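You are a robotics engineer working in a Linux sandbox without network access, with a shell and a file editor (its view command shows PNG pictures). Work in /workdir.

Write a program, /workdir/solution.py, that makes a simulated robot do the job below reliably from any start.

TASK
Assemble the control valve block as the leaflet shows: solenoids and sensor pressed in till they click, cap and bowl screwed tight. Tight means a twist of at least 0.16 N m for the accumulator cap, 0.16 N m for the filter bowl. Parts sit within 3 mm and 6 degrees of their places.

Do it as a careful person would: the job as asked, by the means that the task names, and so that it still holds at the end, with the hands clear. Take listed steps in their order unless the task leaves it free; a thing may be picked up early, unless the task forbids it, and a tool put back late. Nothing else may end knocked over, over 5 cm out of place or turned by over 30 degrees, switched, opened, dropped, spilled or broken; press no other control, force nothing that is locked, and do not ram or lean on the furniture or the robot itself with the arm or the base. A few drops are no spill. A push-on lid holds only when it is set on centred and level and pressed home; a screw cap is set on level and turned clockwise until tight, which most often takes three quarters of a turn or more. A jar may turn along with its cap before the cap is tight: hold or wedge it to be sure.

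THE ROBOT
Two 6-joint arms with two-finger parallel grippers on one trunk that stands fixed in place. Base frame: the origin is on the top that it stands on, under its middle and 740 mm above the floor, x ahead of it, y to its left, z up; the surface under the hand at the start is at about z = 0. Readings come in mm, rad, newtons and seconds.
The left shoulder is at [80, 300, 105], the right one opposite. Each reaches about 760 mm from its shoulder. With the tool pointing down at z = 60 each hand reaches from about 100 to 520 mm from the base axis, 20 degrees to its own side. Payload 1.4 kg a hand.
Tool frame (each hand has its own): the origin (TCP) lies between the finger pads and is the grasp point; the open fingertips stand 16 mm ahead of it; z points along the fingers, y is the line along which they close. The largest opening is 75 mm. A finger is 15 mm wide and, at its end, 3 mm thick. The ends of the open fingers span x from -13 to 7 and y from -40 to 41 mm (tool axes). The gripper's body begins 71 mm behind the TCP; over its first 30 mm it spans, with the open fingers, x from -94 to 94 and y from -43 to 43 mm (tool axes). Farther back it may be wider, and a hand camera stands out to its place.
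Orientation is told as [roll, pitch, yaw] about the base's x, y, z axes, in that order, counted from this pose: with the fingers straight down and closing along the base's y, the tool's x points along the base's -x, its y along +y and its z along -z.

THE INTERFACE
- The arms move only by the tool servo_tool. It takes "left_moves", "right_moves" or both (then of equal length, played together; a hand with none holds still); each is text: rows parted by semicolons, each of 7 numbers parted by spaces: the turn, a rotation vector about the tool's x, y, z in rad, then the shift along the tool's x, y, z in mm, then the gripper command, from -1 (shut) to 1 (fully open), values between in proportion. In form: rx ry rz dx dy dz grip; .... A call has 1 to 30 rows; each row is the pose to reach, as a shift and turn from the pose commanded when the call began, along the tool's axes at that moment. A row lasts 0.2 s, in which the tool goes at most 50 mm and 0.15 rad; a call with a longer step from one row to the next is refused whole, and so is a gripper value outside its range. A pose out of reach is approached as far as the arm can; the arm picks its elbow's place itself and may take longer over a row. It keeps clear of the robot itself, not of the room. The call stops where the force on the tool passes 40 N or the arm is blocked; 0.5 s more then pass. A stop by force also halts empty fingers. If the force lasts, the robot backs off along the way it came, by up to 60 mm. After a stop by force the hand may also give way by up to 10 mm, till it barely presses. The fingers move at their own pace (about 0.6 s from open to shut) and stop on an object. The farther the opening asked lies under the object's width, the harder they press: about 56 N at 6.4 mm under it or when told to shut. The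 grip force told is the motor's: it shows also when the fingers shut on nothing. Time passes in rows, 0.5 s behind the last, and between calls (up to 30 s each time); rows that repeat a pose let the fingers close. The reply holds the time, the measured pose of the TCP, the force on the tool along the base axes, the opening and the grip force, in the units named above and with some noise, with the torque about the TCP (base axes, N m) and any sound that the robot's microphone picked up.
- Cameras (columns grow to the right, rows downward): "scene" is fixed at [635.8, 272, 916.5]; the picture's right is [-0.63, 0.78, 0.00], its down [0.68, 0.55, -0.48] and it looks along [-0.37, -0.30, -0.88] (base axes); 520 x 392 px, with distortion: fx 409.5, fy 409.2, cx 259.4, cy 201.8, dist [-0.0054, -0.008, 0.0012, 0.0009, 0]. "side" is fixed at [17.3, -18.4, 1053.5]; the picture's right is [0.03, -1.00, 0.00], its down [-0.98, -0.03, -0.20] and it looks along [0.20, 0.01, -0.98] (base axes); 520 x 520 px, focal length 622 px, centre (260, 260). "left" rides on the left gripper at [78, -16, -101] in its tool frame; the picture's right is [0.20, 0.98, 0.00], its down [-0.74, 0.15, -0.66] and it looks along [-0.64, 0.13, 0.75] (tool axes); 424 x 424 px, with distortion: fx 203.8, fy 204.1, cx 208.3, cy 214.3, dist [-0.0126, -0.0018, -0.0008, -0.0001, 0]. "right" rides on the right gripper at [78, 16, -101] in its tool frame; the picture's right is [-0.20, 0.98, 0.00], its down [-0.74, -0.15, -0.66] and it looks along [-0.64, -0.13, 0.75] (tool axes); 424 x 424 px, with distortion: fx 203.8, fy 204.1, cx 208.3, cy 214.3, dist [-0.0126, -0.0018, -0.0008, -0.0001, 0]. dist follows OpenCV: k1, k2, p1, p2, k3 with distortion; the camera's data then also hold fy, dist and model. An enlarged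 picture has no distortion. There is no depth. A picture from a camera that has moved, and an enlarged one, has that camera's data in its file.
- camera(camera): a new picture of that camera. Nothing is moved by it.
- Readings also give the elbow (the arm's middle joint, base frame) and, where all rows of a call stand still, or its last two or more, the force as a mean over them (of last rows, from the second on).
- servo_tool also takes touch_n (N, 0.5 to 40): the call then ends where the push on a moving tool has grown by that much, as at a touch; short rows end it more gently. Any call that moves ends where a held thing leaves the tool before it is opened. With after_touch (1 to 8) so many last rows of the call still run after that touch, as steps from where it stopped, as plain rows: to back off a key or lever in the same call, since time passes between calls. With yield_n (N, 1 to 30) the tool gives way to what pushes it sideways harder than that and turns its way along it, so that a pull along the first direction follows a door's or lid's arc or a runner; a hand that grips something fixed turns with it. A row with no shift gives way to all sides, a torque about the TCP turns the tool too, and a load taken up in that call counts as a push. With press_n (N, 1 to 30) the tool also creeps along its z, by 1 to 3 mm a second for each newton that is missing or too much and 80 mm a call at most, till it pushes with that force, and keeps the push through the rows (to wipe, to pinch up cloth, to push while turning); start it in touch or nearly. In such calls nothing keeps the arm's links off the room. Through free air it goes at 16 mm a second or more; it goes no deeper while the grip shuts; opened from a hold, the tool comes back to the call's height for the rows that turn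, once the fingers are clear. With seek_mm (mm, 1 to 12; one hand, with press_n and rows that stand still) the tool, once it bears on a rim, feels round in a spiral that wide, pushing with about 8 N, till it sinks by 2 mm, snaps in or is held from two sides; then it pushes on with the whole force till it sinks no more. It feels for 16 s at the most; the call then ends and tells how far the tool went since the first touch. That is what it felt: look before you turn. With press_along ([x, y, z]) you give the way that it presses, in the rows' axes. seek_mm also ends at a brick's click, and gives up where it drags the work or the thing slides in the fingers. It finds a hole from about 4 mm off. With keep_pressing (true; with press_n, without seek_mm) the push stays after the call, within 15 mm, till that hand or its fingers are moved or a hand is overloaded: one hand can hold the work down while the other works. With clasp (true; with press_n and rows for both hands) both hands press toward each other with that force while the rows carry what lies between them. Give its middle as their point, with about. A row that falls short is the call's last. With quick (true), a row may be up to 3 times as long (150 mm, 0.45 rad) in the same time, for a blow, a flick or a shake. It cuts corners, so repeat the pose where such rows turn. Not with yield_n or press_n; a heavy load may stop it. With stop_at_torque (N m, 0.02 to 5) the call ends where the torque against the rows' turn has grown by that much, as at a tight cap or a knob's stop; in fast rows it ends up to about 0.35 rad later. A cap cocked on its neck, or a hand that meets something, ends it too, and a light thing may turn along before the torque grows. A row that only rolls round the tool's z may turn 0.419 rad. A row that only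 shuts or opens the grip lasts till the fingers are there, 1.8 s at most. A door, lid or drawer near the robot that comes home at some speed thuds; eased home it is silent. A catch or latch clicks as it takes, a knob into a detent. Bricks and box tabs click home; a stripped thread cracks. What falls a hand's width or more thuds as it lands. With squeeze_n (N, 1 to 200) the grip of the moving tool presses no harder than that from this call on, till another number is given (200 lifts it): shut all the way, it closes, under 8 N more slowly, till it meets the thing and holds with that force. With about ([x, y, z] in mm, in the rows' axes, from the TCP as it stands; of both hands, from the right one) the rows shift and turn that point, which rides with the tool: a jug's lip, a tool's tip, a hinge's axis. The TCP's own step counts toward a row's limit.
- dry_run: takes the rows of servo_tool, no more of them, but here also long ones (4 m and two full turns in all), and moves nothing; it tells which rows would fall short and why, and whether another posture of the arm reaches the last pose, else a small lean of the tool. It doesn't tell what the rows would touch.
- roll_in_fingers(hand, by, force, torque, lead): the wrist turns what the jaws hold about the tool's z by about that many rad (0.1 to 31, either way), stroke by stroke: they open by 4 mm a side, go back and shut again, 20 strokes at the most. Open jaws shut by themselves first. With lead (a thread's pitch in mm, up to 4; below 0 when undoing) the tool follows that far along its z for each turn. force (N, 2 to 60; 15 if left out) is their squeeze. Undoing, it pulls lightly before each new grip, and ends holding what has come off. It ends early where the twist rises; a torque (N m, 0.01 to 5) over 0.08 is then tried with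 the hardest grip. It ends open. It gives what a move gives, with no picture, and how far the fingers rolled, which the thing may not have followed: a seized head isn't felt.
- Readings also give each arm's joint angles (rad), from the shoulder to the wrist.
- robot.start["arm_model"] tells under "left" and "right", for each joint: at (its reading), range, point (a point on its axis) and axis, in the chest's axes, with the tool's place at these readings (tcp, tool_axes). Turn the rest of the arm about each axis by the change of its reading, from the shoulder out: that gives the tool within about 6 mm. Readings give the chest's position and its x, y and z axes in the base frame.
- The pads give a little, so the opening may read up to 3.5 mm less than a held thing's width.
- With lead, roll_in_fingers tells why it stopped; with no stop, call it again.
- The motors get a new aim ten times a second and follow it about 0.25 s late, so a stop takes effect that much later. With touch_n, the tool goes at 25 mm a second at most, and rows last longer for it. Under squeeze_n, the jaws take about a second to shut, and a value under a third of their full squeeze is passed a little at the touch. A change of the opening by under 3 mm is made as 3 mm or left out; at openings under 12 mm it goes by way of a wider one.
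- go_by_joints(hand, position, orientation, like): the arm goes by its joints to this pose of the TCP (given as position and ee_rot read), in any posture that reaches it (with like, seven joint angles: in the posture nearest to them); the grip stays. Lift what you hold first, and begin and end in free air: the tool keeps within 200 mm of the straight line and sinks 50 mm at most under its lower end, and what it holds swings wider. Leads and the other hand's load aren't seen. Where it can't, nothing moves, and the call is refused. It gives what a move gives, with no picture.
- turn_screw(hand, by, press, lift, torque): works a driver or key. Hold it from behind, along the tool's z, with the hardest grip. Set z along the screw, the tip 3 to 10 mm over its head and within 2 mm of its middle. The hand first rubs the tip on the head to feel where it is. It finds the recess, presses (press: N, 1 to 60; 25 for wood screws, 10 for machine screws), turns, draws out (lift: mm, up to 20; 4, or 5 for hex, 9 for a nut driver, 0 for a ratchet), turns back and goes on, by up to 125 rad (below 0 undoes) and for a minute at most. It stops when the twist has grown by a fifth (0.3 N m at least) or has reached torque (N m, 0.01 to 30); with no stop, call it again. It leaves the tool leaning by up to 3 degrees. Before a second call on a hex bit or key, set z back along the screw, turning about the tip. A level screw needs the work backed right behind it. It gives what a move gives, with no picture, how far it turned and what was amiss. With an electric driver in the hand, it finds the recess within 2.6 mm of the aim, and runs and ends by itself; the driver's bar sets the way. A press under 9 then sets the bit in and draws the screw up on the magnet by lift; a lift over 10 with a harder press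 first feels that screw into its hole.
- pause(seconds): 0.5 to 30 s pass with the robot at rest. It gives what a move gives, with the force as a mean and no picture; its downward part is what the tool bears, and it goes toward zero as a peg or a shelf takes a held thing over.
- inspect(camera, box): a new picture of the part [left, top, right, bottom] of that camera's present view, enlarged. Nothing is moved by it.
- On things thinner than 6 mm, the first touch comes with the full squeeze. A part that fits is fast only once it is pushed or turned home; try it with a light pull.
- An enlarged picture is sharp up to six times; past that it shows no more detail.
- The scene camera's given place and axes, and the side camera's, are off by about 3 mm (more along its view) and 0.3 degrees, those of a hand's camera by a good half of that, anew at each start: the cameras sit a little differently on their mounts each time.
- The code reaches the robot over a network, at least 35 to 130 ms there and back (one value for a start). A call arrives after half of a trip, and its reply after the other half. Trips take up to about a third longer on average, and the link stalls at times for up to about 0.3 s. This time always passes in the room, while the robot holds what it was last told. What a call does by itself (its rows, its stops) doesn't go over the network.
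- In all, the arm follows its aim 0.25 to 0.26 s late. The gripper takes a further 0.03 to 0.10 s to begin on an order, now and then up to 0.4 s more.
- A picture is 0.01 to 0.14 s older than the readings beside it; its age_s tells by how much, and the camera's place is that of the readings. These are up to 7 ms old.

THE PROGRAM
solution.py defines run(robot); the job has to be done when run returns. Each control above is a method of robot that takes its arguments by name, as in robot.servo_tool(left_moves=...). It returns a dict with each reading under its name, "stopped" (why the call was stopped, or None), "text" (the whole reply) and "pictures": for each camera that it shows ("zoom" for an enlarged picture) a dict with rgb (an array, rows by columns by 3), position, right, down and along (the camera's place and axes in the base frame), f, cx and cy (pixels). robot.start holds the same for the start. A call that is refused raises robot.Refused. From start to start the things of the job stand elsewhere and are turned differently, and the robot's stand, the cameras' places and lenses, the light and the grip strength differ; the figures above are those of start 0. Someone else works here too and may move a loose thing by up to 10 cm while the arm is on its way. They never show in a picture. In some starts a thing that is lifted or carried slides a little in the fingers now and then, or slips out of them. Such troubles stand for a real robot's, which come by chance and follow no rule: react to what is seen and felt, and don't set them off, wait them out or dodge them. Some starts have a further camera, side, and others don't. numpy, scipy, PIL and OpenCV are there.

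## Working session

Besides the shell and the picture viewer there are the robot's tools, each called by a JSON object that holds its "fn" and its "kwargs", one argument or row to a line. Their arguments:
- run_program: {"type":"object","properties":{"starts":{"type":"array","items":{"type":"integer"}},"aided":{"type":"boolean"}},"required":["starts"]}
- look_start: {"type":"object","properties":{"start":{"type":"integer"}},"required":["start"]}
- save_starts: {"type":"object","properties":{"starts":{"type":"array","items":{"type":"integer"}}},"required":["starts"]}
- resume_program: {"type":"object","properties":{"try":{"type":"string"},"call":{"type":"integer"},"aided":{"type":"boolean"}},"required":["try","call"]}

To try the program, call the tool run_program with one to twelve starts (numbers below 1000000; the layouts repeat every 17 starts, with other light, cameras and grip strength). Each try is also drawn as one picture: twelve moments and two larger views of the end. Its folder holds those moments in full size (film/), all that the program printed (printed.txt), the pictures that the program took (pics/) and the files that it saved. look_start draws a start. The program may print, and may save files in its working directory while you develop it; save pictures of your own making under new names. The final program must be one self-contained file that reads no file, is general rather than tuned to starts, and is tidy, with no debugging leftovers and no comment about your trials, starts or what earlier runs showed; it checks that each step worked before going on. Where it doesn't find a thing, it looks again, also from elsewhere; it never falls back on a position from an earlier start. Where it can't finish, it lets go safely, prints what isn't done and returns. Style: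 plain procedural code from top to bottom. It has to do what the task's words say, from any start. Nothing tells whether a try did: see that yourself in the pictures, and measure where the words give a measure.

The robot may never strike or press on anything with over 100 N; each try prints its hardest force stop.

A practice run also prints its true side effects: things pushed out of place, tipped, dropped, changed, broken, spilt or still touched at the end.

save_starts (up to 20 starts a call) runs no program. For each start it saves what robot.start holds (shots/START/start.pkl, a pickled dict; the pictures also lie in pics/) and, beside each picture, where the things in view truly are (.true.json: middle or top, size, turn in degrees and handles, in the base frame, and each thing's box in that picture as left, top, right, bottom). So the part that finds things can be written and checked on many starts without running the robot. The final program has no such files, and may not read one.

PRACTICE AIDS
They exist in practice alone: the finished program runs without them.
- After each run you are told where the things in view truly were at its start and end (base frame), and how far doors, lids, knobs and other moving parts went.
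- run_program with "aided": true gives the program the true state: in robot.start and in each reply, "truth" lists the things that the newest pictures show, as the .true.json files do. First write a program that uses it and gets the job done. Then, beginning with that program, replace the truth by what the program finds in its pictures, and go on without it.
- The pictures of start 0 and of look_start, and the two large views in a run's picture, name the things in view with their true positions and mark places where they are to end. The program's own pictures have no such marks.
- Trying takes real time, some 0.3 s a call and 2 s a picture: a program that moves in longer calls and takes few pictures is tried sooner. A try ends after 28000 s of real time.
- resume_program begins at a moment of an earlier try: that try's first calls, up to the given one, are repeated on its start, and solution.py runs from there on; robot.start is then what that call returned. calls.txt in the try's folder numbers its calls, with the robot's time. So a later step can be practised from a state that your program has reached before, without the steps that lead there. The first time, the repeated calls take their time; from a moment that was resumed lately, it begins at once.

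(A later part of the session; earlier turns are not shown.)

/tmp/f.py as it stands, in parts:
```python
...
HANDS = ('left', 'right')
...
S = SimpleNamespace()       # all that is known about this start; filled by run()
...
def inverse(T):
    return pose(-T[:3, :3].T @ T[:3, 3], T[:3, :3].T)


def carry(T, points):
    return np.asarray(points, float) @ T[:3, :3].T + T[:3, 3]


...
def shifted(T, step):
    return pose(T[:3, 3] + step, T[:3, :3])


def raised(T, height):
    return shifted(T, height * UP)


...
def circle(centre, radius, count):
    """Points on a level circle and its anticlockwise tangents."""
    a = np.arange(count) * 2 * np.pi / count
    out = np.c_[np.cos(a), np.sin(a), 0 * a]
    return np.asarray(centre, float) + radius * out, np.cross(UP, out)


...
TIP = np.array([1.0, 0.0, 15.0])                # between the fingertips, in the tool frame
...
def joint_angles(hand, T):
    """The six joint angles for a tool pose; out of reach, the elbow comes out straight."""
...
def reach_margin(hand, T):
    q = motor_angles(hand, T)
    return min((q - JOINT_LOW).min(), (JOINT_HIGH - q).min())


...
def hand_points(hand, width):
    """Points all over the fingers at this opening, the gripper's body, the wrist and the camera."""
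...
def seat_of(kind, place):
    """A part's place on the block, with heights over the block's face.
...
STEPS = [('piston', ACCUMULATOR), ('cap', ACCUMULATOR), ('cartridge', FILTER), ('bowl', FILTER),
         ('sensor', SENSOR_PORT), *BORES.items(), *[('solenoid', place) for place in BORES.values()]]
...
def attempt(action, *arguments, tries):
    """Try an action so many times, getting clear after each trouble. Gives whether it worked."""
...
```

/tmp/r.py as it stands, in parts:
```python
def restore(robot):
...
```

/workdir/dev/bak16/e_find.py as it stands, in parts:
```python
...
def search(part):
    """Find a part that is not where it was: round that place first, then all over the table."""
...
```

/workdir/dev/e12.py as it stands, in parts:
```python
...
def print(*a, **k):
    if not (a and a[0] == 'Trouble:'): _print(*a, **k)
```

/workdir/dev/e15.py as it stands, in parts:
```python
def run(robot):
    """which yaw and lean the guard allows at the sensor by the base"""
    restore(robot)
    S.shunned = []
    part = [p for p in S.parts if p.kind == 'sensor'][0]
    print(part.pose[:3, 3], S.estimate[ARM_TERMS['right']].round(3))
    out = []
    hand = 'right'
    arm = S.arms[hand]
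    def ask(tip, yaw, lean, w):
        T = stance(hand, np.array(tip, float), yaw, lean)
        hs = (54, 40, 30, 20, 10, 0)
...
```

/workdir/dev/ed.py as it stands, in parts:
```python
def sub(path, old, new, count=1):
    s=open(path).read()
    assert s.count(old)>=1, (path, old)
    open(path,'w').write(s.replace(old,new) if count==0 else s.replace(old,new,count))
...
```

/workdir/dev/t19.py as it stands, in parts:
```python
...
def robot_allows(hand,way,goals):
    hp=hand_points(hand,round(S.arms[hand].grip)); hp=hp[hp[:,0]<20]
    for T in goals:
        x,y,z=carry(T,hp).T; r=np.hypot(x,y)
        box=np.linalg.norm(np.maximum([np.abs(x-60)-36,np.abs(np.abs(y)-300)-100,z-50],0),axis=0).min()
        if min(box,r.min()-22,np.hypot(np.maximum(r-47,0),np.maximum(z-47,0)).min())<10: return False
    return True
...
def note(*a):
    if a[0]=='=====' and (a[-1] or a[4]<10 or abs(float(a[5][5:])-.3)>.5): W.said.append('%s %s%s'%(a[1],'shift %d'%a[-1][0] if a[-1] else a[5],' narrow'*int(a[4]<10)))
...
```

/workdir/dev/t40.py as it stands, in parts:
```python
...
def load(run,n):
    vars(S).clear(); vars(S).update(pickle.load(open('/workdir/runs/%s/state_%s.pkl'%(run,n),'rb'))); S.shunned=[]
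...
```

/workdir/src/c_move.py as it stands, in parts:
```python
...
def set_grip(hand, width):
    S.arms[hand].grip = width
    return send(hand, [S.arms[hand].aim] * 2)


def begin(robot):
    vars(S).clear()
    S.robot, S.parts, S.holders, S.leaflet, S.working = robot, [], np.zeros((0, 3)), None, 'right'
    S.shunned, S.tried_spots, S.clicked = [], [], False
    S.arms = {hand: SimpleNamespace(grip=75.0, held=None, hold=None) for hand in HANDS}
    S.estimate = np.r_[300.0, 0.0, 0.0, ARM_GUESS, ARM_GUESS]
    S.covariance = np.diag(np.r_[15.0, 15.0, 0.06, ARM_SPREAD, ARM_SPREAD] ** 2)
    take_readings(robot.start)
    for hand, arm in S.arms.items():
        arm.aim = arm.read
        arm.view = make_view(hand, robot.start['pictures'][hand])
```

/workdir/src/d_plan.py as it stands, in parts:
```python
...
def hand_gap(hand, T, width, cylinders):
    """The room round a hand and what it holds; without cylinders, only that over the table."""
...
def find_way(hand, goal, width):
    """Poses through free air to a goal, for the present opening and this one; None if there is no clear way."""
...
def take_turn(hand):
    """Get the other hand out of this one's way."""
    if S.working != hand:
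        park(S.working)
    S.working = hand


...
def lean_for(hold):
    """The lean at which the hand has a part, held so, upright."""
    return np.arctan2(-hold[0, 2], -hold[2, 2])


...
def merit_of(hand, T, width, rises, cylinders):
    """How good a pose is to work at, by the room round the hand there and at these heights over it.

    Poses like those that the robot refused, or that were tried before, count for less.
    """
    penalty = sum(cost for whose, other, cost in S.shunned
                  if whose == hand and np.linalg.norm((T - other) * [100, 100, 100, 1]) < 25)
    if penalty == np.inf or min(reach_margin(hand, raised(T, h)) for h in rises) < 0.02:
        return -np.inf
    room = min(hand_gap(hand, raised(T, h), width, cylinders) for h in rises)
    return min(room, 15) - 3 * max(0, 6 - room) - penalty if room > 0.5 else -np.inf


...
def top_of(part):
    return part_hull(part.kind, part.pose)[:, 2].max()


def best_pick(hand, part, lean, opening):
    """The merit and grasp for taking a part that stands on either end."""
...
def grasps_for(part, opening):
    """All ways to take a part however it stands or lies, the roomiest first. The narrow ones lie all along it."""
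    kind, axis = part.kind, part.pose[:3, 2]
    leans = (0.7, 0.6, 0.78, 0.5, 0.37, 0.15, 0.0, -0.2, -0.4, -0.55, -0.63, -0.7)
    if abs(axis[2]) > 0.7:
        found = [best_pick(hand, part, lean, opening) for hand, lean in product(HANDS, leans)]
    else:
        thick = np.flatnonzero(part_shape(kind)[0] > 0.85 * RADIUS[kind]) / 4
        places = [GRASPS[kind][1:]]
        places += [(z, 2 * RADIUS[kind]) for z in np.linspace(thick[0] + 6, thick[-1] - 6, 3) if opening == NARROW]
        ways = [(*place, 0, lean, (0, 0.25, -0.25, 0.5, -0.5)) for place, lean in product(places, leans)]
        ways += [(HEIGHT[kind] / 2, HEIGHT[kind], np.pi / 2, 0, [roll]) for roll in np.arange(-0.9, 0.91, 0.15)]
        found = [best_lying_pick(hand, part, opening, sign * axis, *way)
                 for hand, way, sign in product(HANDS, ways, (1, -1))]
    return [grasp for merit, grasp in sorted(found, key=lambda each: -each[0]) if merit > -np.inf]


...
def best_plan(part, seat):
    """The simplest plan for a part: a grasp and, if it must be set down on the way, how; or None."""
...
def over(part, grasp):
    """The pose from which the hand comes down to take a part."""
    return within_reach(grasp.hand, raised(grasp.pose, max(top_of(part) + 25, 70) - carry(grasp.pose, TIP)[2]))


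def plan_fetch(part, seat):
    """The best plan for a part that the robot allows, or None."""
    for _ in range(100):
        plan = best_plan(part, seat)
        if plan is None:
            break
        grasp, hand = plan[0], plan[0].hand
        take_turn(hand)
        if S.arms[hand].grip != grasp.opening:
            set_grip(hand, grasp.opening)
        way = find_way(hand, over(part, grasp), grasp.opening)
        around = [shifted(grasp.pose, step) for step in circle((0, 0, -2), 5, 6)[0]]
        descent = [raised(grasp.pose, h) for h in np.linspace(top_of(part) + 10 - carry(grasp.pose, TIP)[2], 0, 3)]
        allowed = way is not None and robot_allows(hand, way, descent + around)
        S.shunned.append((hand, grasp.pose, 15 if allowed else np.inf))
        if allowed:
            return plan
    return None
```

```bash
cd /workdir/dev; cat t19.py
```

```text
"""kinematic dry run of the whole job: t19.py first last move_chance drop_chance seed"""
from replay import *
import copy, builtins
ns=build(globals())
np.set_printoptions(precision=2,suppress=True,linewidth=200)
BASE=pickle.load(open('../runs/019_start18/state_%d.pkl'%sorted(int(f.split('_')[-1][:-4]) for f in glob.glob('../runs/019_start18/state_*.pkl'))[1],'rb'))
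def layout(s):
    seen={}
    for f in glob.glob('../shots/%d/pics/*.true.json'%s):
        for t in json.load(open(f))['things']: seen[(t['name'],tuple(t.get('centre',t.get('top',[]))))]=t
    return list(seen.values())
W=SimpleNamespace()
class Rob:
    class Refused(Exception): pass
def setup(s):
    vars(S).clear(); vars(S).update(copy.deepcopy(BASE)); S.robot=Rob; S.parts=[]; S.shunned=[]; S.tried_spots=[]; S.clicked=False
    rel=S.holders-np.r_[S.estimate[:2],0]
    for t in layout(s):
        if t['name'] in KIND:
            k=KIND[t['name']]; c=np.array(t['centre'],float); T=pose(c-HEIGHT[k]/2*UP)
            if t['tilt']: T=turned_about(T,c,np.array([0,-.23,0]))
            S.parts.append(SimpleNamespace(kind=k,pose=T,last=c,fitted=False,true=T))
        if t['name']=='leaflet':
            yaw=np.radians(t['yaw']+90); S.leaflet=pose(np.r_[t['centre'][:2],0]-about_z(yaw)@[96.5,0,0],about_z(yaw))
    y=[p for p in S.parts if p.kind=='yellow'][0].pose[:2,3]
    S.estimate[:3]=y[0]+49,y[1]-285,0; S.holders=rel+np.r_[S.estimate[:2],0]
    for h,a in S.arms.items():
        a.read=a.aim=tool_pose(h,motor_angles(h,stance(h,(250,480*SIDE[h],150),0,.3))); a.torque=np.zeros(3); a.force=np.zeros(3); a.grip=a.width=0.
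    W.rows=0; W.strokes=0; W.said=[]; W.dropping=None
def free_place(part,centre,reach,lying):
    for _ in range(300):
        d=rng.uniform(-1,1,2)
        if np.hypot(*d)>1: continue
        c=np.r_[centre[:2]+d*reach,0]
        T=at_rest(part.kind,pose(c,about_z(rng.uniform(0,7))@about_y(np.pi/2))) if lying else pose(c)
        cyl=posts(skip=part); cyl[1,2]=47; cyl[2:4,2]=30
        if gap(part_hull(part.kind,T)+UP,cyl)>1 and c[0]>20: return T
    return None
def send(hand,aims,pushing=False):
    arm=S.arms[hand]; W.rows+=len(aims); prev=arm.aim
    for a in aims:
        d=difference(a,prev); prev=a
        if np.linalg.norm(d[:3])>50 or np.linalg.norm(d[3:])>.15: W.said.append('LONG ROW')
        q=joint_angles(hand,a)
        if min((q-JOINT_LOW).min(),(JOINT_HIGH-q).min())<-.045: W.said.append('LIMIT %s %s'%(hand,q))
    arm.read=arm.aim=aims[-1]
    if arm.held is not None:
        arm.held.true=hand_pose(hand)@arm.hold
        if W.dropping and arm.held.true[2,3]>45:
            part,arm.held=arm.held,None; W.dropping=None; part.last=carry(hand_pose(hand),TIP); arm.width=0
            part.true=free_place(part,part.last,130,True); W.said.append('drop %s %s'%(part.kind,middle_of(part.kind,part.true)[:2]))
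            raise Trouble('slip')
    else:
        tip=carry(hand_pose(hand),TIP); arm.width=arm.grip
        if arm.grip==0:
            for p in S.parts:
                l=carry(inverse(p.true),tip)
                if np.hypot(*l[:2])<9 and 0<l[2]<HEIGHT[p.kind]-1: arm.width=HEIGHT[p.kind] if by_ends(inverse(hand_pose(hand))@p.true) else 2*part_shape(p.kind)[0][max(0,int(4*l[2])-8):int(4*l[2])+8].max()-1
    return dict(stopped=None,text='')
def robot_allows(hand,way,goals):
    hp=hand_points(hand,round(S.arms[hand].grip)); hp=hp[hp[:,0]<20]
    for T in goals:
        x,y,z=carry(T,hp).T; r=np.hypot(x,y)
        box=np.linalg.norm(np.maximum([np.abs(x-60)-36,np.abs(np.abs(y)-300)-100,z-50],0),axis=0).min()
        if min(box,r.min()-22,np.hypot(np.maximum(r-47,0),np.maximum(z-47,0)).min())<10: return False
    return True
def looks_like(*a): return True
def snap(*a): return None
def sight_block(*a): return None
def check_hold(*a): pass
def regard(*a): return block_pose()
def push_down(*a): S.clicked=True
def identify(hand,view,kind,guess,reach=15):
    for p in S.parts:
        if p.kind==kind and np.linalg.norm(middle_of(kind,p.true)-middle_of(kind,guess))<reach: return p.true
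def examine(hand,part,reach): return identify(hand,None,part.kind,part.pose,reach+3)
def best_shift(view,part,reach): return 1,part.pose
def notice_moves(hand,view,target):
    for p in S.parts:
        if not p.fitted and p.true[2,2]>.9 and np.abs(p.true[:2,3]-target.last[:2]).max()<100 and (p is not target or p.pose is None): place_at(p,p.true)
def take_looks(looks):
    for l in looks: go_to(*l)
    return looks
def likely_poses(views,kind,xs,ys,tried):
    for p in S.parts:
        m=middle_of(kind,p.true)
        if p.kind==kind and p.pose is None and len(xs) and len(ys) and xs[0]<m[0]<xs[-1] and ys[0]<m[1]<ys[-1]: yield p.true
def seated_level(hand,seat):
    if np.linalg.norm(seat.part.true[:2,3]-seated(seat,0)[:2,3])>3 or seat.part.true[2,3]<10: return None
    seat.part.pose=seat.part.true=seated(seat,seat.home); seat.part.fitted=True; return seat.home
_stroke=stroke
def stroke(*a):
    _stroke(*a); W.strokes+=1; return 1.0*(W.strokes%2==0)
_let_go=let_go
def let_go(hand,T,*a):
    S.arms[hand].held.true=T; part=S.arms[hand].held; _let_go(hand,T,*a); part.true=T
def print(*a): W.said.append(' '.join(map(str,a)))
def note(*a):
    if a[0]=='=====' and (a[-1] or a[4]<10 or abs(float(a[5][5:])-.3)>.5): W.said.append('%s %s%s'%(a[1],'shift %d'%a[-1][0] if a[-1] else a[5],' narrow'*int(a[4]<10)))
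if __name__=='__main__':
  a,b,pm,pd,seed=int(sys.argv[1]),int(sys.argv[2]),float(sys.argv[3]),float(sys.argv[4]),int(sys.argv[5])
  for s in range(a,b):
    rng=np.random.default_rng(seed*100+s); setup(s); t0=time.time(); left=0
    for kind,place in STEPS:
        seat=seat_of(kind,place)
        part=min([p for p in S.parts if p.kind==kind and not p.fitted],key=lambda p:np.linalg.norm(p.last-seated(seat,0)[:3,3]))
        if rng.random()<pm:
            T=free_place(part,part.true[:3,3],100,False); part.true=part.true if T is None else T
        W.dropping=rng.random()<pd and kind in os.environ.get('ONLY',kind); n=len(W.said); where=middle_of(kind,part.true)[:2]
        if not attempt(fit_part,seat,tries=2):
            W.said.append('FAILED %s at %s'%(kind,middle_of(kind,seat.part.true))); left+=1
            pickle.dump((dict(vars(S),robot=None),seat),open('/tmp/fail_%d_%d_%s.pkl'%(seed,s,kind),'wb'))
            for arm in S.arms.values(): arm.held=None
            seat.part.pose=seat.part.true=seated(seat,seat.home); seat.part.fitted=True
    said=[x for i,x in enumerate(W.said) if x not in W.said[max(0,i-1):i] and x!='Trouble: slip']
    builtins.print(s,'left',left,'rows',W.rows,'%.0fs'%(time.time()-t0),' | '.join(said)[:900],flush=True)
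```

```bash
cd /workdir/dev; cat > t57.py <<'EOF'
from t40 import *
load('039_start91',468)
out=pickle.load(open('/workdir/runs/040_start91/map.pkl','rb'))
D=[]
for w,yaw,lean,aims,Ts,rows,t,ms,gaps in out:
    for i in range(6):
        if ms[i]>0.0: D.append((w,aims[i],Ts[i],11+i in rows,yaw,lean,i))
bad=np.array([d[3] for d in D]); print(len(D),bad.mean())
def dist(w,T,hx,top,r,rtop):
    hp=hand_points('right',w); hp=hp[hp[:,0]<20]
    x,y,z=carry(T,hp).T
    box=np.linalg.norm(np.maximum([np.abs(x-60)-hx,np.abs(np.abs(y)-300)-100,z-top],0),axis=0).min()
    cyl=np.hypot(np.maximum(np.hypot(x-60,y+300)-r,0),np.maximum(z-rtop,0)).min()
    return min(box,cyl)
for frame in (1,2):
  res=[]
  for hx in (30,36,42):
    for top in (20,35,50,60,70):
      for r,rtop in ((0,0),(30,100),(40,100),(40,70),(30,150),(40,150)):
        d=np.array([dist(e[0],e[frame],hx,top,r,rtop) for e in D[::3]]); b=bad[::3]
        acc=[(np.mean((d<th)==b),th) for th in range(0,30)]
        res.append((max(acc),hx,top,r,rtop))
  print(frame,sorted(res)[::-1][:6])
print(out[5][6]); print(out[60][6])
EOF
python3 t57.py
```

```text
2746 0.7676620538965768
1 [((np.float64(0.9082969432314411), 16), 42, 50, 40, 150), ((np.float64(0.9061135371179039), 22), 36, 50, 40, 150), ((np.float64(0.9050218340611353), 29), 30, 35, 30, 150), ((np.float64(0.9050218340611353), 22), 36, 50, 40, 100), ((np.float64(0.9039301310043668), 23), 36, 35, 40, 100), ((np.float64(0.9017467248908297), 23), 36, 35, 40, 150)]
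2 [((np.float64(0.8679039301310044), 24), 30, 20, 40, 150), ((np.float64(0.8668122270742358), 22), 36, 20, 40, 150), ((np.float64(0.8646288209606987), 24), 30, 70, 40, 150), ((np.float64(0.8635371179039302), 26), 30, 70, 40, 100), ((np.float64(0.861353711790393), 26), 30, 70, 40, 70), ((np.float64(0.861353711790393), 26), 30, 60, 40, 150)]
every row is in reach
right hand would fall short: row 11, 12, 13, 14, 15, 16 (row 11: the arm would meet the robot's body; short by 8.0 mm and 0.017 rad; no clear posture reaches the last pose from here; it does with the tool turned by [-0.209, 0.122, 0.105] rad about the base axes)
```

```bash
cd /workdir; cp -r src dev/bak40 2>/dev/null; PYTHONPATH=dev python3 - <<'EOF'
from ed import sub
P='src/d_plan.py'
sub(P,'''    Poses like those that the robot refused, or that were tried before, count for less.
    """
    penalty = sum(cost for whose, other, cost in S.shunned
                  if whose == hand and np.linalg.norm((T - other) * [100, 100, 100, 1]) < 25)
    if penalty == np.inf or min(reach_margin(hand, raised(T, h)) for h in rises) < 0.02:
        return -np.inf
    room = min(hand_gap(hand, raised(T, h), width, cylinders) for h in rises)
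    return min(room, 15) - 3 * max(0, 6 - room) - penalty if room > 0.5 else -np.inf
''','''    Poses like those that the robot refused are ruled out; those like grasps tried before count for less.
    """
    refused, tried = (sum(whose == hand and np.linalg.norm((T - other) * [100, 100, 100, 1]) < near
                          for whose, other, near in poses) for poses in (S.refused, S.tried_grasps))
    if refused or min(reach_margin(hand, raised(T, h)) for h in rises) < 0.02:
        return -np.inf
    room = min(hand_gap(hand, raised(T, h), width, cylinders) for h in rises)
    return min(room, 15) - 3 * max(0, 6 - room) - 15 * tried if room > 0.5 else -np.inf
''')
sub(P,'''        found = [best_pick(hand, part, lean, opening) for hand, lean in product(HANDS, leans)]
''','''        leans += (-0.1, -0.15, -0.25, -0.3, -0.35, -0.47)
        found = [best_pick(hand, part, lean, opening) for hand, lean in product(HANDS, leans)]
''')
s=open(P).read()
i=s.index('def plan_fetch')
s=s[:i]+'''def is_allowed(part, grasp, leeway):
    """Whether there is a way to a grasp, and the robot would go there and some leeway to every side."""
    hand = grasp.hand
    take_turn(hand)
    if S.arms[hand].grip != grasp.opening:
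        set_grip(hand, grasp.opening)
    way = find_way(hand, over(part, grasp), grasp.opening)
    descent = [raised(grasp.pose, h) for h in np.linspace(top_of(part) + 10 - carry(grasp.pose, TIP)[2], 0, 3)]
    around = [shifted(grasp.pose, step) for step in circle((0, 0, -2), leeway, 6)[0]]
    return way is not None and robot_allows(hand, way, descent + around)


def plan_fetch(part, seat):
    """The best plan that the robot allows, or None. Where room is short it is sought finer, then with less leeway."""
    for near, leeway in ((25, 5), (6, 5), (6, 2)):
        S.refused = []
        while len(S.refused) < 80:
            plan = best_plan(part, seat)
            if plan is None:
                break
            grasp = plan[0]
            note('   ask', grasp.hand, near, leeway, joint_angles(grasp.hand, grasp.pose), 'lean %.2f' % lean_for(inverse(grasp.pose) @ part.pose), len(plan))
            if is_allowed(part, grasp, leeway):
                S.tried_grasps.append((grasp.hand, grasp.pose, 25))
                return plan
            S.refused.append((grasp.hand, grasp.pose, near))
    return None
'''
open(P,'w').write(s)
sub('src/c_move.py',"S.shunned, S.tried_spots, S.clicked = [], [], False","S.refused, S.tried_grasps, S.tried_spots, S.clicked = [], [], [], False")
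EOF
grep -n shunned src/*.py dev/*.py
sed -i 's/S\.shunned=\[\]/S.refused=[]; S.tried_grasps=[]/; s/S\.shunned = \[\]/S.refused, S.tried_grasps = [], []/' dev/t19.py dev/t40.py dev/e10.py dev/t52.py dev/e15.py
cat > dev/e16.py <<'EOF'

def run(robot):
    restore(robot)
    S.refused, S.tried_grasps = [], []
    seats = [seat_of(*STEPS[i]) for i in (4,)]
    while seats and attempt(fit_part, seats[0], tries=4):
        seats.pop(0)
    attempt(park, S.working, tries=2)
    print(len(seats))
EOF
sh dev/mk.sh /tmp/r.py dev/e16.py
```

```text
dev/e10.py:5:    S.shunned = []
dev/e11.py:19:    S.shunned = []
dev/e15.py:5:    S.shunned = []
dev/final_038.py:990:    S.shunned, S.tried_spots, S.clicked = [], [], False
dev/final_038.py:1164:    penalty = sum(cost for whose, other, cost in S.shunned
dev/final_038.py:1345:        S.shunned.append((hand, grasp.pose, 15 if allowed else np.inf))
dev/t19.py:16:    vars(S).clear(); vars(S).update(copy.deepcopy(BASE)); S.robot=Rob; S.parts=[]; S.shunned=[]; S.tried_spots=[]; S.clicked=False
dev/t40.py:6:    vars(S).clear(); vars(S).update(pickle.load(open('/workdir/runs/%s/state_%s.pkl'%(run,n),'rb'))); S.shunned=[]
```

{"fn": "resume_program", "kwargs": {
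  "try": "039_start91",
  "call": 468
}}

```text
start 91: the program ran to its end; ended at 802 s after 77 calls; force stops 0; side effects: none; picture: runs/041_start91/film.png
truly, at the start (base frame, mm): green valve spool middle [373.0, -29.0, 28.0], turned 106.0 degrees; red valve spool middle [210.0, 225.0, 32.0], turned -90.0 degrees; blue valve spool middle [154.0, 59.0, 28.0], turned 123.0 degrees; yellow valve spool middle [210.0, 185.0, 32.0], turned -90.0 degrees; accumulator piston middle [382.0, -189.0, 17.0], turned -16.0 degrees; filter cartridge middle [356.0, 70.0, 23.0], turned 48.0 degrees; shift solenoid middle [213.0, -439.0, 27.0], turned 33.0 degrees; shift solenoid middle [372.0, -107.0, 27.0], turned 106.0 degrees; shift solenoid middle [70.0, -131.0, 27.0], turned 172.0 degrees; shift solenoid middle [223.0, -310.0, 27.0], turned -68.0 degrees; accumulator cap middle [92.0, 79.0, 14.0], turned -29.0 degrees; filter bowl middle [350.0, 185.0, 26.0], turned -160.0 degrees; pressure sensor middle [127.0, -250.0, 22.0], turned 3.0 degrees; leaflet middle [563.0, -163.0, 133.0], turned -105.0 degrees; small seal box middle [585.0, -520.0, 24.0], turned -92.0 degrees; small seal bin middle [603.0, -520.0, 38.0], turned -91.0 degrees
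truly, at the end (base frame, mm): green valve spool middle [373.0, -29.0, 28.0], turned 106.0 degrees; red valve spool middle [210.0, 225.0, 32.0], turned -90.0 degrees; blue valve spool middle [154.0, 59.0, 28.0], turned 123.0 degrees; yellow valve spool middle [210.0, 185.0, 32.0], turned -90.0 degrees; shift solenoid middle [213.0, -439.0, 27.0], turned 33.0 degrees; shift solenoid middle [372.0, -107.0, 27.0], turned 106.0 degrees; shift solenoid middle [70.0, -131.0, 27.0], turned 172.0 degrees; shift solenoid middle [223.0, -310.0, 27.0], turned -68.0 degrees; accumulator cap middle [290.0, -25.0, 70.0], turned -106.0 degrees; filter bowl middle [290.0, -108.0, 82.0], turned 146.0 degrees; pressure sensor middle [290.0, -182.0, 66.0], turned -57.0 degrees; small seal box middle [585.0, -520.0, 24.0], turned -92.0 degrees; small seal bin middle [603.0, -520.0, 38.0], turned -91.0 degrees; small plug box middle [585.0, -650.0, 24.0], turned -90.0 degrees; small plug bin middle [603.0, -650.0, 38.0], turned -89.0 degrees
0
```

```bash
cd /workdir; cut -c1-200 runs/041_start91/notes.txt | head -70
```

```text
3 shift sensor merit 0.41 [0. 0. 0.]
4 measure sensor moved [0.12 0.04 0.18] at [ 129.19 -249.98   22.4 ] [0. 0. 1.] share 0.97 least 0.95 210 reversed 0.23
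4    ask right 25 5 [ 0.19 -0.37  2.53  1.16  1.48  0.46] lean -0.20 1
6    dry 18 9 right hand would fall short: row 18, 19, 20, 25, 26 (row 18: the arm would meet the robot's body; short by 8.0 mm and 0.035 rad; another posture of the arm reaches the last pose)
6    ask right 25 5 [ 0.37 -0.58  2.58  1.15  1.57  0.5 ] lean 0.00 1
7    dry 19 9 right hand would fall short: row 18, 19, 20, 21, 22, 23, 24, 25, 26, 27, 28 (row 18: the arm would meet the robot's body; short by 8.0 mm and 0.017 rad; no clear posture reaches the last
7    ask right 25 5 [ 0.19 -0.51  2.57  1.16  1.51  0.61] lean -0.10 1
8    dry 18 9 right hand would fall short: row 18, 19, 20, 21, 22, 23, 24, 25, 26, 27 (row 18: the arm would meet the robot's body; short by 9.0 mm and 0.017 rad; no clear posture reaches the last pos
8    ask right 25 5 [ 0.05 -0.43  2.56  1.17  1.46  0.61] lean -0.20 1
9    dry 18 9 right hand would fall short: row 18, 19, 20, 21, 22, 23, 24, 25, 26, 27 (row 18: the arm would meet the robot's body; short by 9.0 mm and 0.035 rad; no clear posture reaches the last pos
9    ask right 25 5 [ 0.07 -0.28  2.51  1.17  1.43  0.47] lean -0.30 3
10    dry 18 9 right hand would fall short: row 18, 19, 25, 26 (row 18: the arm would meet the robot's body; short by 4.0 mm and 0.017 rad; another posture of the arm reaches the last pose)
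10    ask right 25 5 [-0.13 -0.3   2.55  1.18  1.38  0.57] lean -0.35 3
11    dry 18 9 right hand would fall short: row 19, 20, 21, 22, 23, 24, 25, 26, 27 (row 19: the arm would meet the robot's body; short by 9.0 mm and 0.017 rad; no clear posture reaches the last pose f
11    ask right 25 5 [ 0.23 -0.22  2.47  1.17  1.47  0.34] lean -0.30 3
12 ===== sensor right [ 0.23 -0.22  2.47  1.17  1.47  0.34] 14.0 lean -0.30 [0, (array([ 390.  , -184.63,    0.  ]), np.float64(-1.6500000000000001))]
14 shift sensor merit 0.36 [-1.5  0.   0. ]
15 measure sensor moved [ 0.74 -0.43 -0.03] at [ 128.43 -250.41   22.37] [0. 0. 1.] share 0.90 least 0.86 182 reversed 0.33
16    settle [-0.88 -1.42 -3.6  -0.41  0.47  0.31]
17    settle [ 0.58 -1.3   0.51 -0.08  0.04 -0.04]
19 shift sensor merit 0.41 [0. 0. 0.]
20 measure sensor moved [0.54 0.39 0.67] at [ 128.97 -250.02   23.04] [0. 0. 1.] share 0.87 least 0.85 175 reversed 0.29
21    settle [ 0.23  1.02 -0.07  0.17 -0.09 -0.13]
22    settle [-0.47 -0.59 -0.29  0.    0.14 -0.02]
23 width 16.4
25 hold change [0.08 0.13 0.12] [-0.39  0.02 -0.12] share 0.93 98 w 16.4
27 hold change [-0.59 -0.6  -1.6 ] [-0.03 -0.42 -0.01] share 0.91 93 w 16.4
28    settle [-0.09 -0.4   0.94 -0.03  0.    0.08]
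28    lower [ 0.09  0.4  -0.94] lag 0.0 [-0.7  0.9  0. ]
29    lower [ 0.92  0.15 -3.49] lag 1.4 [ 0.6 -0.2 -0.5]
30    lower [ 0.47  0.22 -7.24] lag 1.7 [ 0.2 -0.3  0.6]
31    lower [  0.5   -0.37 -10.54] lag 2.4 [1.6 0.5 0.6]
32    lower [  0.49   0.15 -10.84] lag 6.1 [ 1.4 -0.9  3.2]
32 set down [ 389.59 -185.16    1.19] [-0.01 -0.    1.  ]
37 shift sensor merit 0.53 [-1.5  0.   0. ]
38 measure sensor moved [-0.89  0.2   0.27] at [ 386.97 -185.06   22.27] [-0.  0.  1.] share 0.92 least 0.90 185 reversed 0.28
38    ask right 25 5 [0.34 0.15 2.02 0.6  1.57 0.  ] lean 0.37 1
40 ===== sensor right [0.34 0.15 2.02 0.6  1.57 0.  ] 14.0 lean 0.37 []
42 shift sensor merit 0.64 [0. 0. 0.]
43 measure sensor moved [ 0.25  0.3  -0.18] at [ 387.21 -184.76   22.09] [-0.  0.  1.] share 0.96 least 0.94 199 reversed 0.24
44    settle [-1.01  0.68  0.31  0.    0.05  0.16]
46 shift sensor merit 0.28 [0. 0. 0.]
47 measure sensor moved [0.71 0.71 0.17] at [ 387.92 -184.05   22.26] [-0.  0.  1.] share 0.95 least 0.94 203 reversed 0.25
48    settle [ 1.05 -0.01 -0.63 -0.04 -0.06 -0.28]
49    settle [ 0.64 -0.2  -0.53 -0.16 -0.1  -0.04]
50 width 16.6
52 hold change [ 0.17 -0.47  0.31] [ 1.35 -0.31 -0.53] share 0.91 115 w 16.6
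55 hold change [ 0.27 -0.2   0.45] [-0.04  0.07  0.02] share 0.96 119 w 16.4
55 regard [-0.88 -0.32 -0.16 -0.09  0.08  0.12]
56    settle [ 0.48  0.12  0.91  0.41 -0.09  0.21]
58 hold change [-0.26  0.39  0.1 ] [-0.14  0.1   0.06] share 0.95 117 w 16.4
58 regard [-0.41  0.25  0.04  0.    0.05  0.06]
59    settle [-0.81 -0.04 -0.25 -0.22 -0.15 -0.33]
60    settle [ 0.43 -0.13  0.44 -0.07  0.    0.23]
60    lower [-0.43  0.13 -0.44] lag 0.0 [ 0.2  0.3 -1.1]
61    lower [-0.09  0.27 -4.19] lag 0.2 [ 0.4 -0.2  0.8]
62    lower [ 0.22 -0.08 -5.9 ] lag 2.5 [2.3 0.9 1. ]
63    lower [  0.59  -0.66 -10.09] lag 2.4 [0.9 1.4 1.1]
63 level -6.1 
64    push 4 [ 0.14 -0.56 -2.2 ] [-0.5 -0.2  0.9] 16.4
65    push 8 [ 0.24  0.24 -2.5 ] [ 0.2 -0.7  5.6] 16.4
66    push 12 [ 0.34  0.14 -2.6 ] [0.1 0.1 7.8] 16.6
67    push 16 [ 0.34 -0.16 -2.8 ] [-0.7 -0.2  9.5] 16.6
68    push 20 [-0.26  0.74 -3.  ] [-2.7 -1.4 11.5] 16.6
69    push 24 [ 0.44  0.14 -3.3 ] [-3.4 -1.2 18.1] 16.6
70    !! None False ['heard: snap'] 16.6 [-4.7 -1.4 18. ]
70    push 28 [ 0.34  0.14 -4.2 ] [-4.7 -1.4 18. ] 16.6
76 seat sensor [ 0.   -0.02  0.41] [-0.23 -0.04] share 0.90 180
```

```bash
cd /workdir; python3 - <<'EOF'
import glob,re,os,collections
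rows=collections.defaultdict(list)
for d in sorted(glob.glob('runs/03[0-9]_start*')):
    f=d+'/notes.txt'
    if not os.path.exists(f): continue
    n=int(d.split('start')[1]); run=d.split('/')[1][:3]
    if run in ('032','033','034','036'): tag='h'
    else: tag=''
    L=open(f).read().splitlines()
    k=0; out=[]
    for l in L:
        if '   dry ' in l: k+=1
        m=re.search(r'===== (\w+) (\w+) .*?\] (.*)',l)
        if m:
            if k or '[0,' in m[3] or '[1,' in m[3] or m[3].startswith('7'): out.append('%s:%d%s'%(m[1],k,'s' if '(array' in m[3] else ''))
            k=0
    rows[n%17].append('%s_%d%s %s'%(run,n,tag,' '.join(out)))
for k in sorted(rows): print(k,' | '.join(rows[k]))
EOF
cat dev/t52.py | head -50
```

```text
0 030_0  | 035_85  | 037_0 bowl:0s sensor:0s sensor:0s red:0s red:0s solenoid:0s solenoid:0s solenoid:0s solenoid:0s | 039_102 
1 031_52  | 032_52h solenoid:0s solenoid:0s | 033_52h  | 034_52h solenoid:0s solenoid:0s | 035_86  | 036_1h cap:0s sensor:0s sensor:0s sensor:0s sensor:0s sensor:0s sensor:0s sensor:0s sensor:0s sensor:0s sensor:0s sensor:0s sensor:0s sensor:0s sensor:0s sensor:0s sensor:0s red:0s red:0s red:0s solenoid:0s
2 036_2h blue:0s blue:0s yellow:0s yellow:0s solenoid:0s solenoid:0s solenoid:0s
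3 036_3h 
4 037_4 cartridge:0s cartridge:0s red:0s red:0s blue:0s solenoid:0s solenoid:0s
5 036_5h cartridge:0s cartridge:0s yellow:0s yellow:0s solenoid:0s solenoid:0s solenoid:1s solenoid:0s solenoid:0s solenoid:0s
6 031_74 sensor:3 solenoid:1 | 037_6 piston:0s piston:0s cap:1 sensor:3 green:0s | 039_91 
7 035_75  | 037_7 piston:0s piston:0s piston:1s cartridge:0s bowl:0s bowl:0s blue:0s solenoid:0s | 039_92 
8 035_76 red:1 | 039_93 red:1
9 035_77 solenoid:5 | 037_9 sensor:2s sensor:0s blue:0s solenoid:6 | 039_94 solenoid:5
10 031_61 cartridge:2 | 035_78 cartridge:2 | 036_10h cartridge:2 cartridge:0s sensor:0s sensor:0s sensor:0s sensor:1s sensor:0s sensor:0s sensor:0s sensor:0s sensor:0s sensor:0s sensor:0s sensor:0s sensor:0s sensor:0s sensor:0s sensor:0s blue:0s yellow:0s solenoid:0s solenoid:0s solenoid:0s | 039_95 cartridge:1
11 035_79  | 037_11 blue:0s yellow:0s yellow:0s | 039_96 
12 031_63 piston:8 solenoid:3 | 035_80 piston:9s piston:1 solenoid:3 | 036_12h piston:7 green:0s green:0s red:1s yellow:0s yellow:0s yellow:0s solenoid:0s | 039_97 piston:7 solenoid:2
13 035_81 blue:1 | 036_13h cartridge:0s sensor:0s sensor:0s sensor:0s sensor:0s sensor:0s sensor:0s sensor:0s sensor:0s sensor:0s sensor:0s sensor:0s red:0s red:0s blue:1 | 039_98 blue:1
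14 035_82  | 037_14 sensor:0s red:0s red:0s red:0s red:0s red:0s solenoid:0s solenoid:0s | 039_99 
15 035_83  | 036_15h red:0s red:0s solenoid:0s solenoid:0s | 039_100 
16 035_84  | 037_33 piston:0s piston:0s piston:0s piston:0s bowl:0s green:3s green:0s yellow:0s yellow:0s yellow:0s solenoid:0s | 039_101 
"""redo the survey's evaluation from logs; compare holders, spots and plans"""
from t42 import *
ims=[]
for run in sys.argv[2:]:
    d='/workdir/runs/'+run; first=sorted(int(f.split('_')[-1][:-4]) for f in glob.glob(d+'/state_*.pkl'))[1]
    views=[]
    for n,name,v in replayed(run):
        if n>first: break
        if name=='camera' and n>6: views.append(v)
    load(run,first)
    for v in views: v.pose=camera_pose(v,S.estimate)
    views=[v for v in views if len(table_pixels(v))>60]
    old=S.parts; S.parts=[]; ns['note']=lambda *a:None
    new=spot_parts(views,list(PROFILES)+['solenoid']*3,*table_grid(3))
    worst=max(min(np.linalg.norm(T[:2,3]-p.last[:2]) for k,T,m in new if k==p.kind) for p in old)
    S.parts=old; S.holders=find_holders(views)
    grid=np.mgrid[40:600:6,-480:480:6,14:15].transpose(1,2,3,0)[:,:,0]+[0,S.estimate[1],0]
    w=whiteness(views,grid); im=np.dstack([w*255]*3).astype(np.uint8)
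    im=cv2.resize(im,None,fx=3,fy=3,interpolation=cv2.INTER_NEAREST)
    for p in S.holders: im[int((p[0]-40)/6*3+1),int((p[1]-S.estimate[1]+480)/6*3+1)]=(255,0,0);cv2.circle(im,(int((p[1]-S.estimate[1]+480)/6*3+1),int((p[0]-40)/6*3+1)),1,(255,0,0),-1)
    ims.append(im); bad=[]
    for kind,place in STEPS:
        seat=seat_of(kind,place); part=[p for p in S.parts if p.kind==kind and not p.fitted][0]; seat.part=part
        if part.pose is None or plan_carry(part,seat) is None: bad.append(kind)
        part.pose,part.fitted=seated(seat,seat.home),True
    print(run,'worst move %.0f'%worst,'least merit %.2f'%min(m for k,T,m in new),min(new,key=lambda e:e[2])[0],len(S.holders),'no direct plan',bad,flush=True)
while len(ims)%3: ims.append(ims[0]*0)
Image.fromarray(np.vstack([np.hstack(ims[i:i+3]) for i in range(0,len(ims),3)])).save('/tmp/%s.png'%sys.argv[1])
```

```bash
cd /workdir; for n in 92 93 94 95 96 97 98 99 100 101 102; do f=runs/039_start$n/notes.txt; echo "$n calls $(tail -1 runs/039_start$n/calls.txt | cut -d' ' -f1-3) settle $(grep -c settle $f) turn $(grep -c ' turn ' $f) FEEL $(grep -c FEEL $f) STALL $(grep -c STALL $f) push $(grep -c ' push ' $f) search $(grep -c ' search ' $f) screw: $(grep ' screw ' $f | cut -d' ' -f3- | sed 's/\(\.[0-9][0-9]\)[0-9]*/\1/g' | tr '\n' ';')"; done; grep -n "=====\|screw\|seat " runs/039_start93/notes.txt | cut -c1-130
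```

```text
92 calls 866 1204.6 s settle 115 turn 142 FEEL 1 STALL 0 push 38 search 1 screw: left 0.0 1.6 -1.60;right 0.0 1.6 -1.60;
93 calls 967 1393.8 s settle 98 turn 142 FEEL 0 STALL 0 push 37 search 3 screw: left 0.0 1.6 -1.60;right 0.0 1.6 -1.60;
94 calls 843 1205.3 s settle 100 turn 144 FEEL 0 STALL 0 push 37 search 0 screw: left 0.0 1.6 -1.60;left 0.0 1.6 -1.60;
95 calls 862 1174.4 s settle 90 turn 141 FEEL 0 STALL 0 push 33 search 2 screw: right 0.0 1.6 -1.60;right 0.0 1.6 -1.60;
96 calls 856 1187.4 s settle 111 turn 146 FEEL 0 STALL 0 push 30 search 1 screw: left 0.0 1.6 -1.60;left 0.0 1.6 -1.60;
97 calls 855 1269.2 s settle 108 turn 146 FEEL 0 STALL 0 push 31 search 0 screw: right 0.0 1.6 -1.60;right 0.0 1.6 -1.60;
98 calls 833 1146.0 s settle 98 turn 142 FEEL 1 STALL 0 push 36 search 0 screw: left 0.0 1.6 -1.60;right 0.0 1.6 -1.60;
99 calls 850 1163.4 s settle 111 turn 142 FEEL 0 STALL 0 push 37 search 0 screw: left 0.0 1.6 -1.60;right 0.0 1.6 -1.60;
100 calls 848 1136.2 s settle 107 turn 143 FEEL 0 STALL 0 push 40 search 0 screw: left 0.0 1.6 -1.60;left 0.15 1.6 -1.60;
101 calls 840 1155.2 s settle 113 turn 143 FEEL 0 STALL 0 push 34 search 0 screw: left 0.0 1.6 -1.60;left 0.0 1.6 -1.60;
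102 calls 835 1176.2 s settle 103 turn 141 FEEL 0 STALL 0 push 33 search 0 screw: left 0.0 1.6 -1.60;right 0.0 1.6 -1.60;
17:59 ===== piston right [1.21 0.36 1.76 0.65 1.57 0.  ] 14.0 lean 0.37 []
40:88 seat piston [ 0.03 -0.14  0.09] [-0.06 -0.05] share 0.94 119
43:95 ===== cap right [1.38 0.54 1.54 0.69 1.58 0.  ] 14.0 lean 0.37 []
70:128 seat cap [-0.75 -0.62  7.27] [-0.22 -0.19] share 0.90 107
71:128 screw left 0.0 1.6 -1.6000000000000028
85:149 seat cap [-0.08  0.18  5.93] [-0.3   0.17] share 0.91 139
99:168 seat cap [-0.01  0.2   4.93] [-0.26  0.24] share 0.93 141
112:186 seat cap [-0.07  0.15  3.84] [-0.23  0.26] share 0.93 144
125:204 seat cap [-0.09  0.09  2.68] [-0.18  0.26] share 0.96 152
138:222 seat cap [-0.04  0.16  1.79] [-0.25  0.18] share 0.86 137
156:245 seat cap [-0.24  0.11  0.67] [-0.1   0.21] share 0.86 137
159:251 ===== cartridge left [0.54 0.46 1.61 0.7  1.57 0.  ] 14.0 lean 0.37 []
181:279 seat cartridge [ 0.5  -0.78 -0.7 ] [-0.2   0.01] share 0.88 149
184:284 ===== bowl left [-0.06  0.64  1.32  0.81  1.57  0.  ] 14.0 lean 0.37 []
219:325 seat bowl [-0.25  0.2   6.62] [-0.13  0.07] share 0.92 197
220:325 screw right 0.0 1.6 -1.6000000000000028
234:346 seat bowl [-0.17  0.51  6.03] [-0.08  0.18] share 0.93 179
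247:364 seat bowl [-0.15  0.51  4.96] [-0.08  0.17] share 0.93 179
260:382 seat bowl [-0.14  0.47  3.94] [-0.08  0.2 ] share 0.94 183
273:400 seat bowl [-0.17  0.43  2.88] [-0.06  0.16] share 0.94 182
286:418 seat bowl [-0.18  0.44  1.91] [-0.12  0.22] share 0.87 171
304:441 seat bowl [-0.32  0.34  0.98] [-0.16  0.19] share 0.80 154
529:583 ===== sensor right [0.6  0.75 1.13 1.28 1.64 0.71] 14.0 lean -0.20 []
558:618 seat sensor [ 0.04 -0.    0.43] [0.   0.07] share 0.93 188
562:624 ===== green left [ 0.26  0.21  1.88  0.69  1.46 -0.3 ] 14.0 lean 0.37 []
590:658 seat green [ 0.26 -0.21 -0.7 ] [ 0.31 -0.45] share 0.88 60
595:664 ===== red left [-0.   -0.27  2.32  0.99  1.21 -1.29] 14.0 lean 0.37 []
623:698 seat red [ 0.23 -0.2  -0.7 ] [ 0.3  -0.19] share 0.91 62
627:703 ===== blue left [0.19 0.09 2.03 0.65 1.57 0.  ] 14.0 lean 0.37 []
656:738 seat blue [ 0.12 -0.25 -0.5 ] [ 0.29 -0.24] share 0.93 63
660:743 ===== yellow left [ 0.3  -0.39  2.42  0.74  1.57  0.  ] 14.0 lean 0.37 []
687:776 seat yellow [-0.02 -0.07 -0.36] [ 0.16 -0.1 ] share 0.94 63
690:783 ===== solenoid left [1.28 0.21 1.96 0.61 1.57 0.  ] 14.0 lean 0.37 []
723:822 seat solenoid [ 0.9  -0.86 -0.77] [-0.12 -0.01] share 0.90 218
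726:828 ===== solenoid right [ 0.17 -0.31  2.49  0.46  1.58  0.  ] 14.0 lean 0.50 []
766:874 seat solenoid [0.08 0.04 0.05] [0.16 0.2 ] share 0.91 169
769:879 ===== solenoid right [ 0.42 -0.56  2.6   0.8   1.98  0.91] 14.0 lean 0.50 []
806:922 seat solenoid [ 0.41  0.33 -0.12] [0.03 0.  ] share 0.91 194
809:927 ===== solenoid right [-0.07 -0.14  2.33  0.59  1.58  0.  ] 14.0 lean 0.37 []
842:966 seat solenoid [-0.14  0.22 -0.01] [0.17 0.27] share 0.91 170
```

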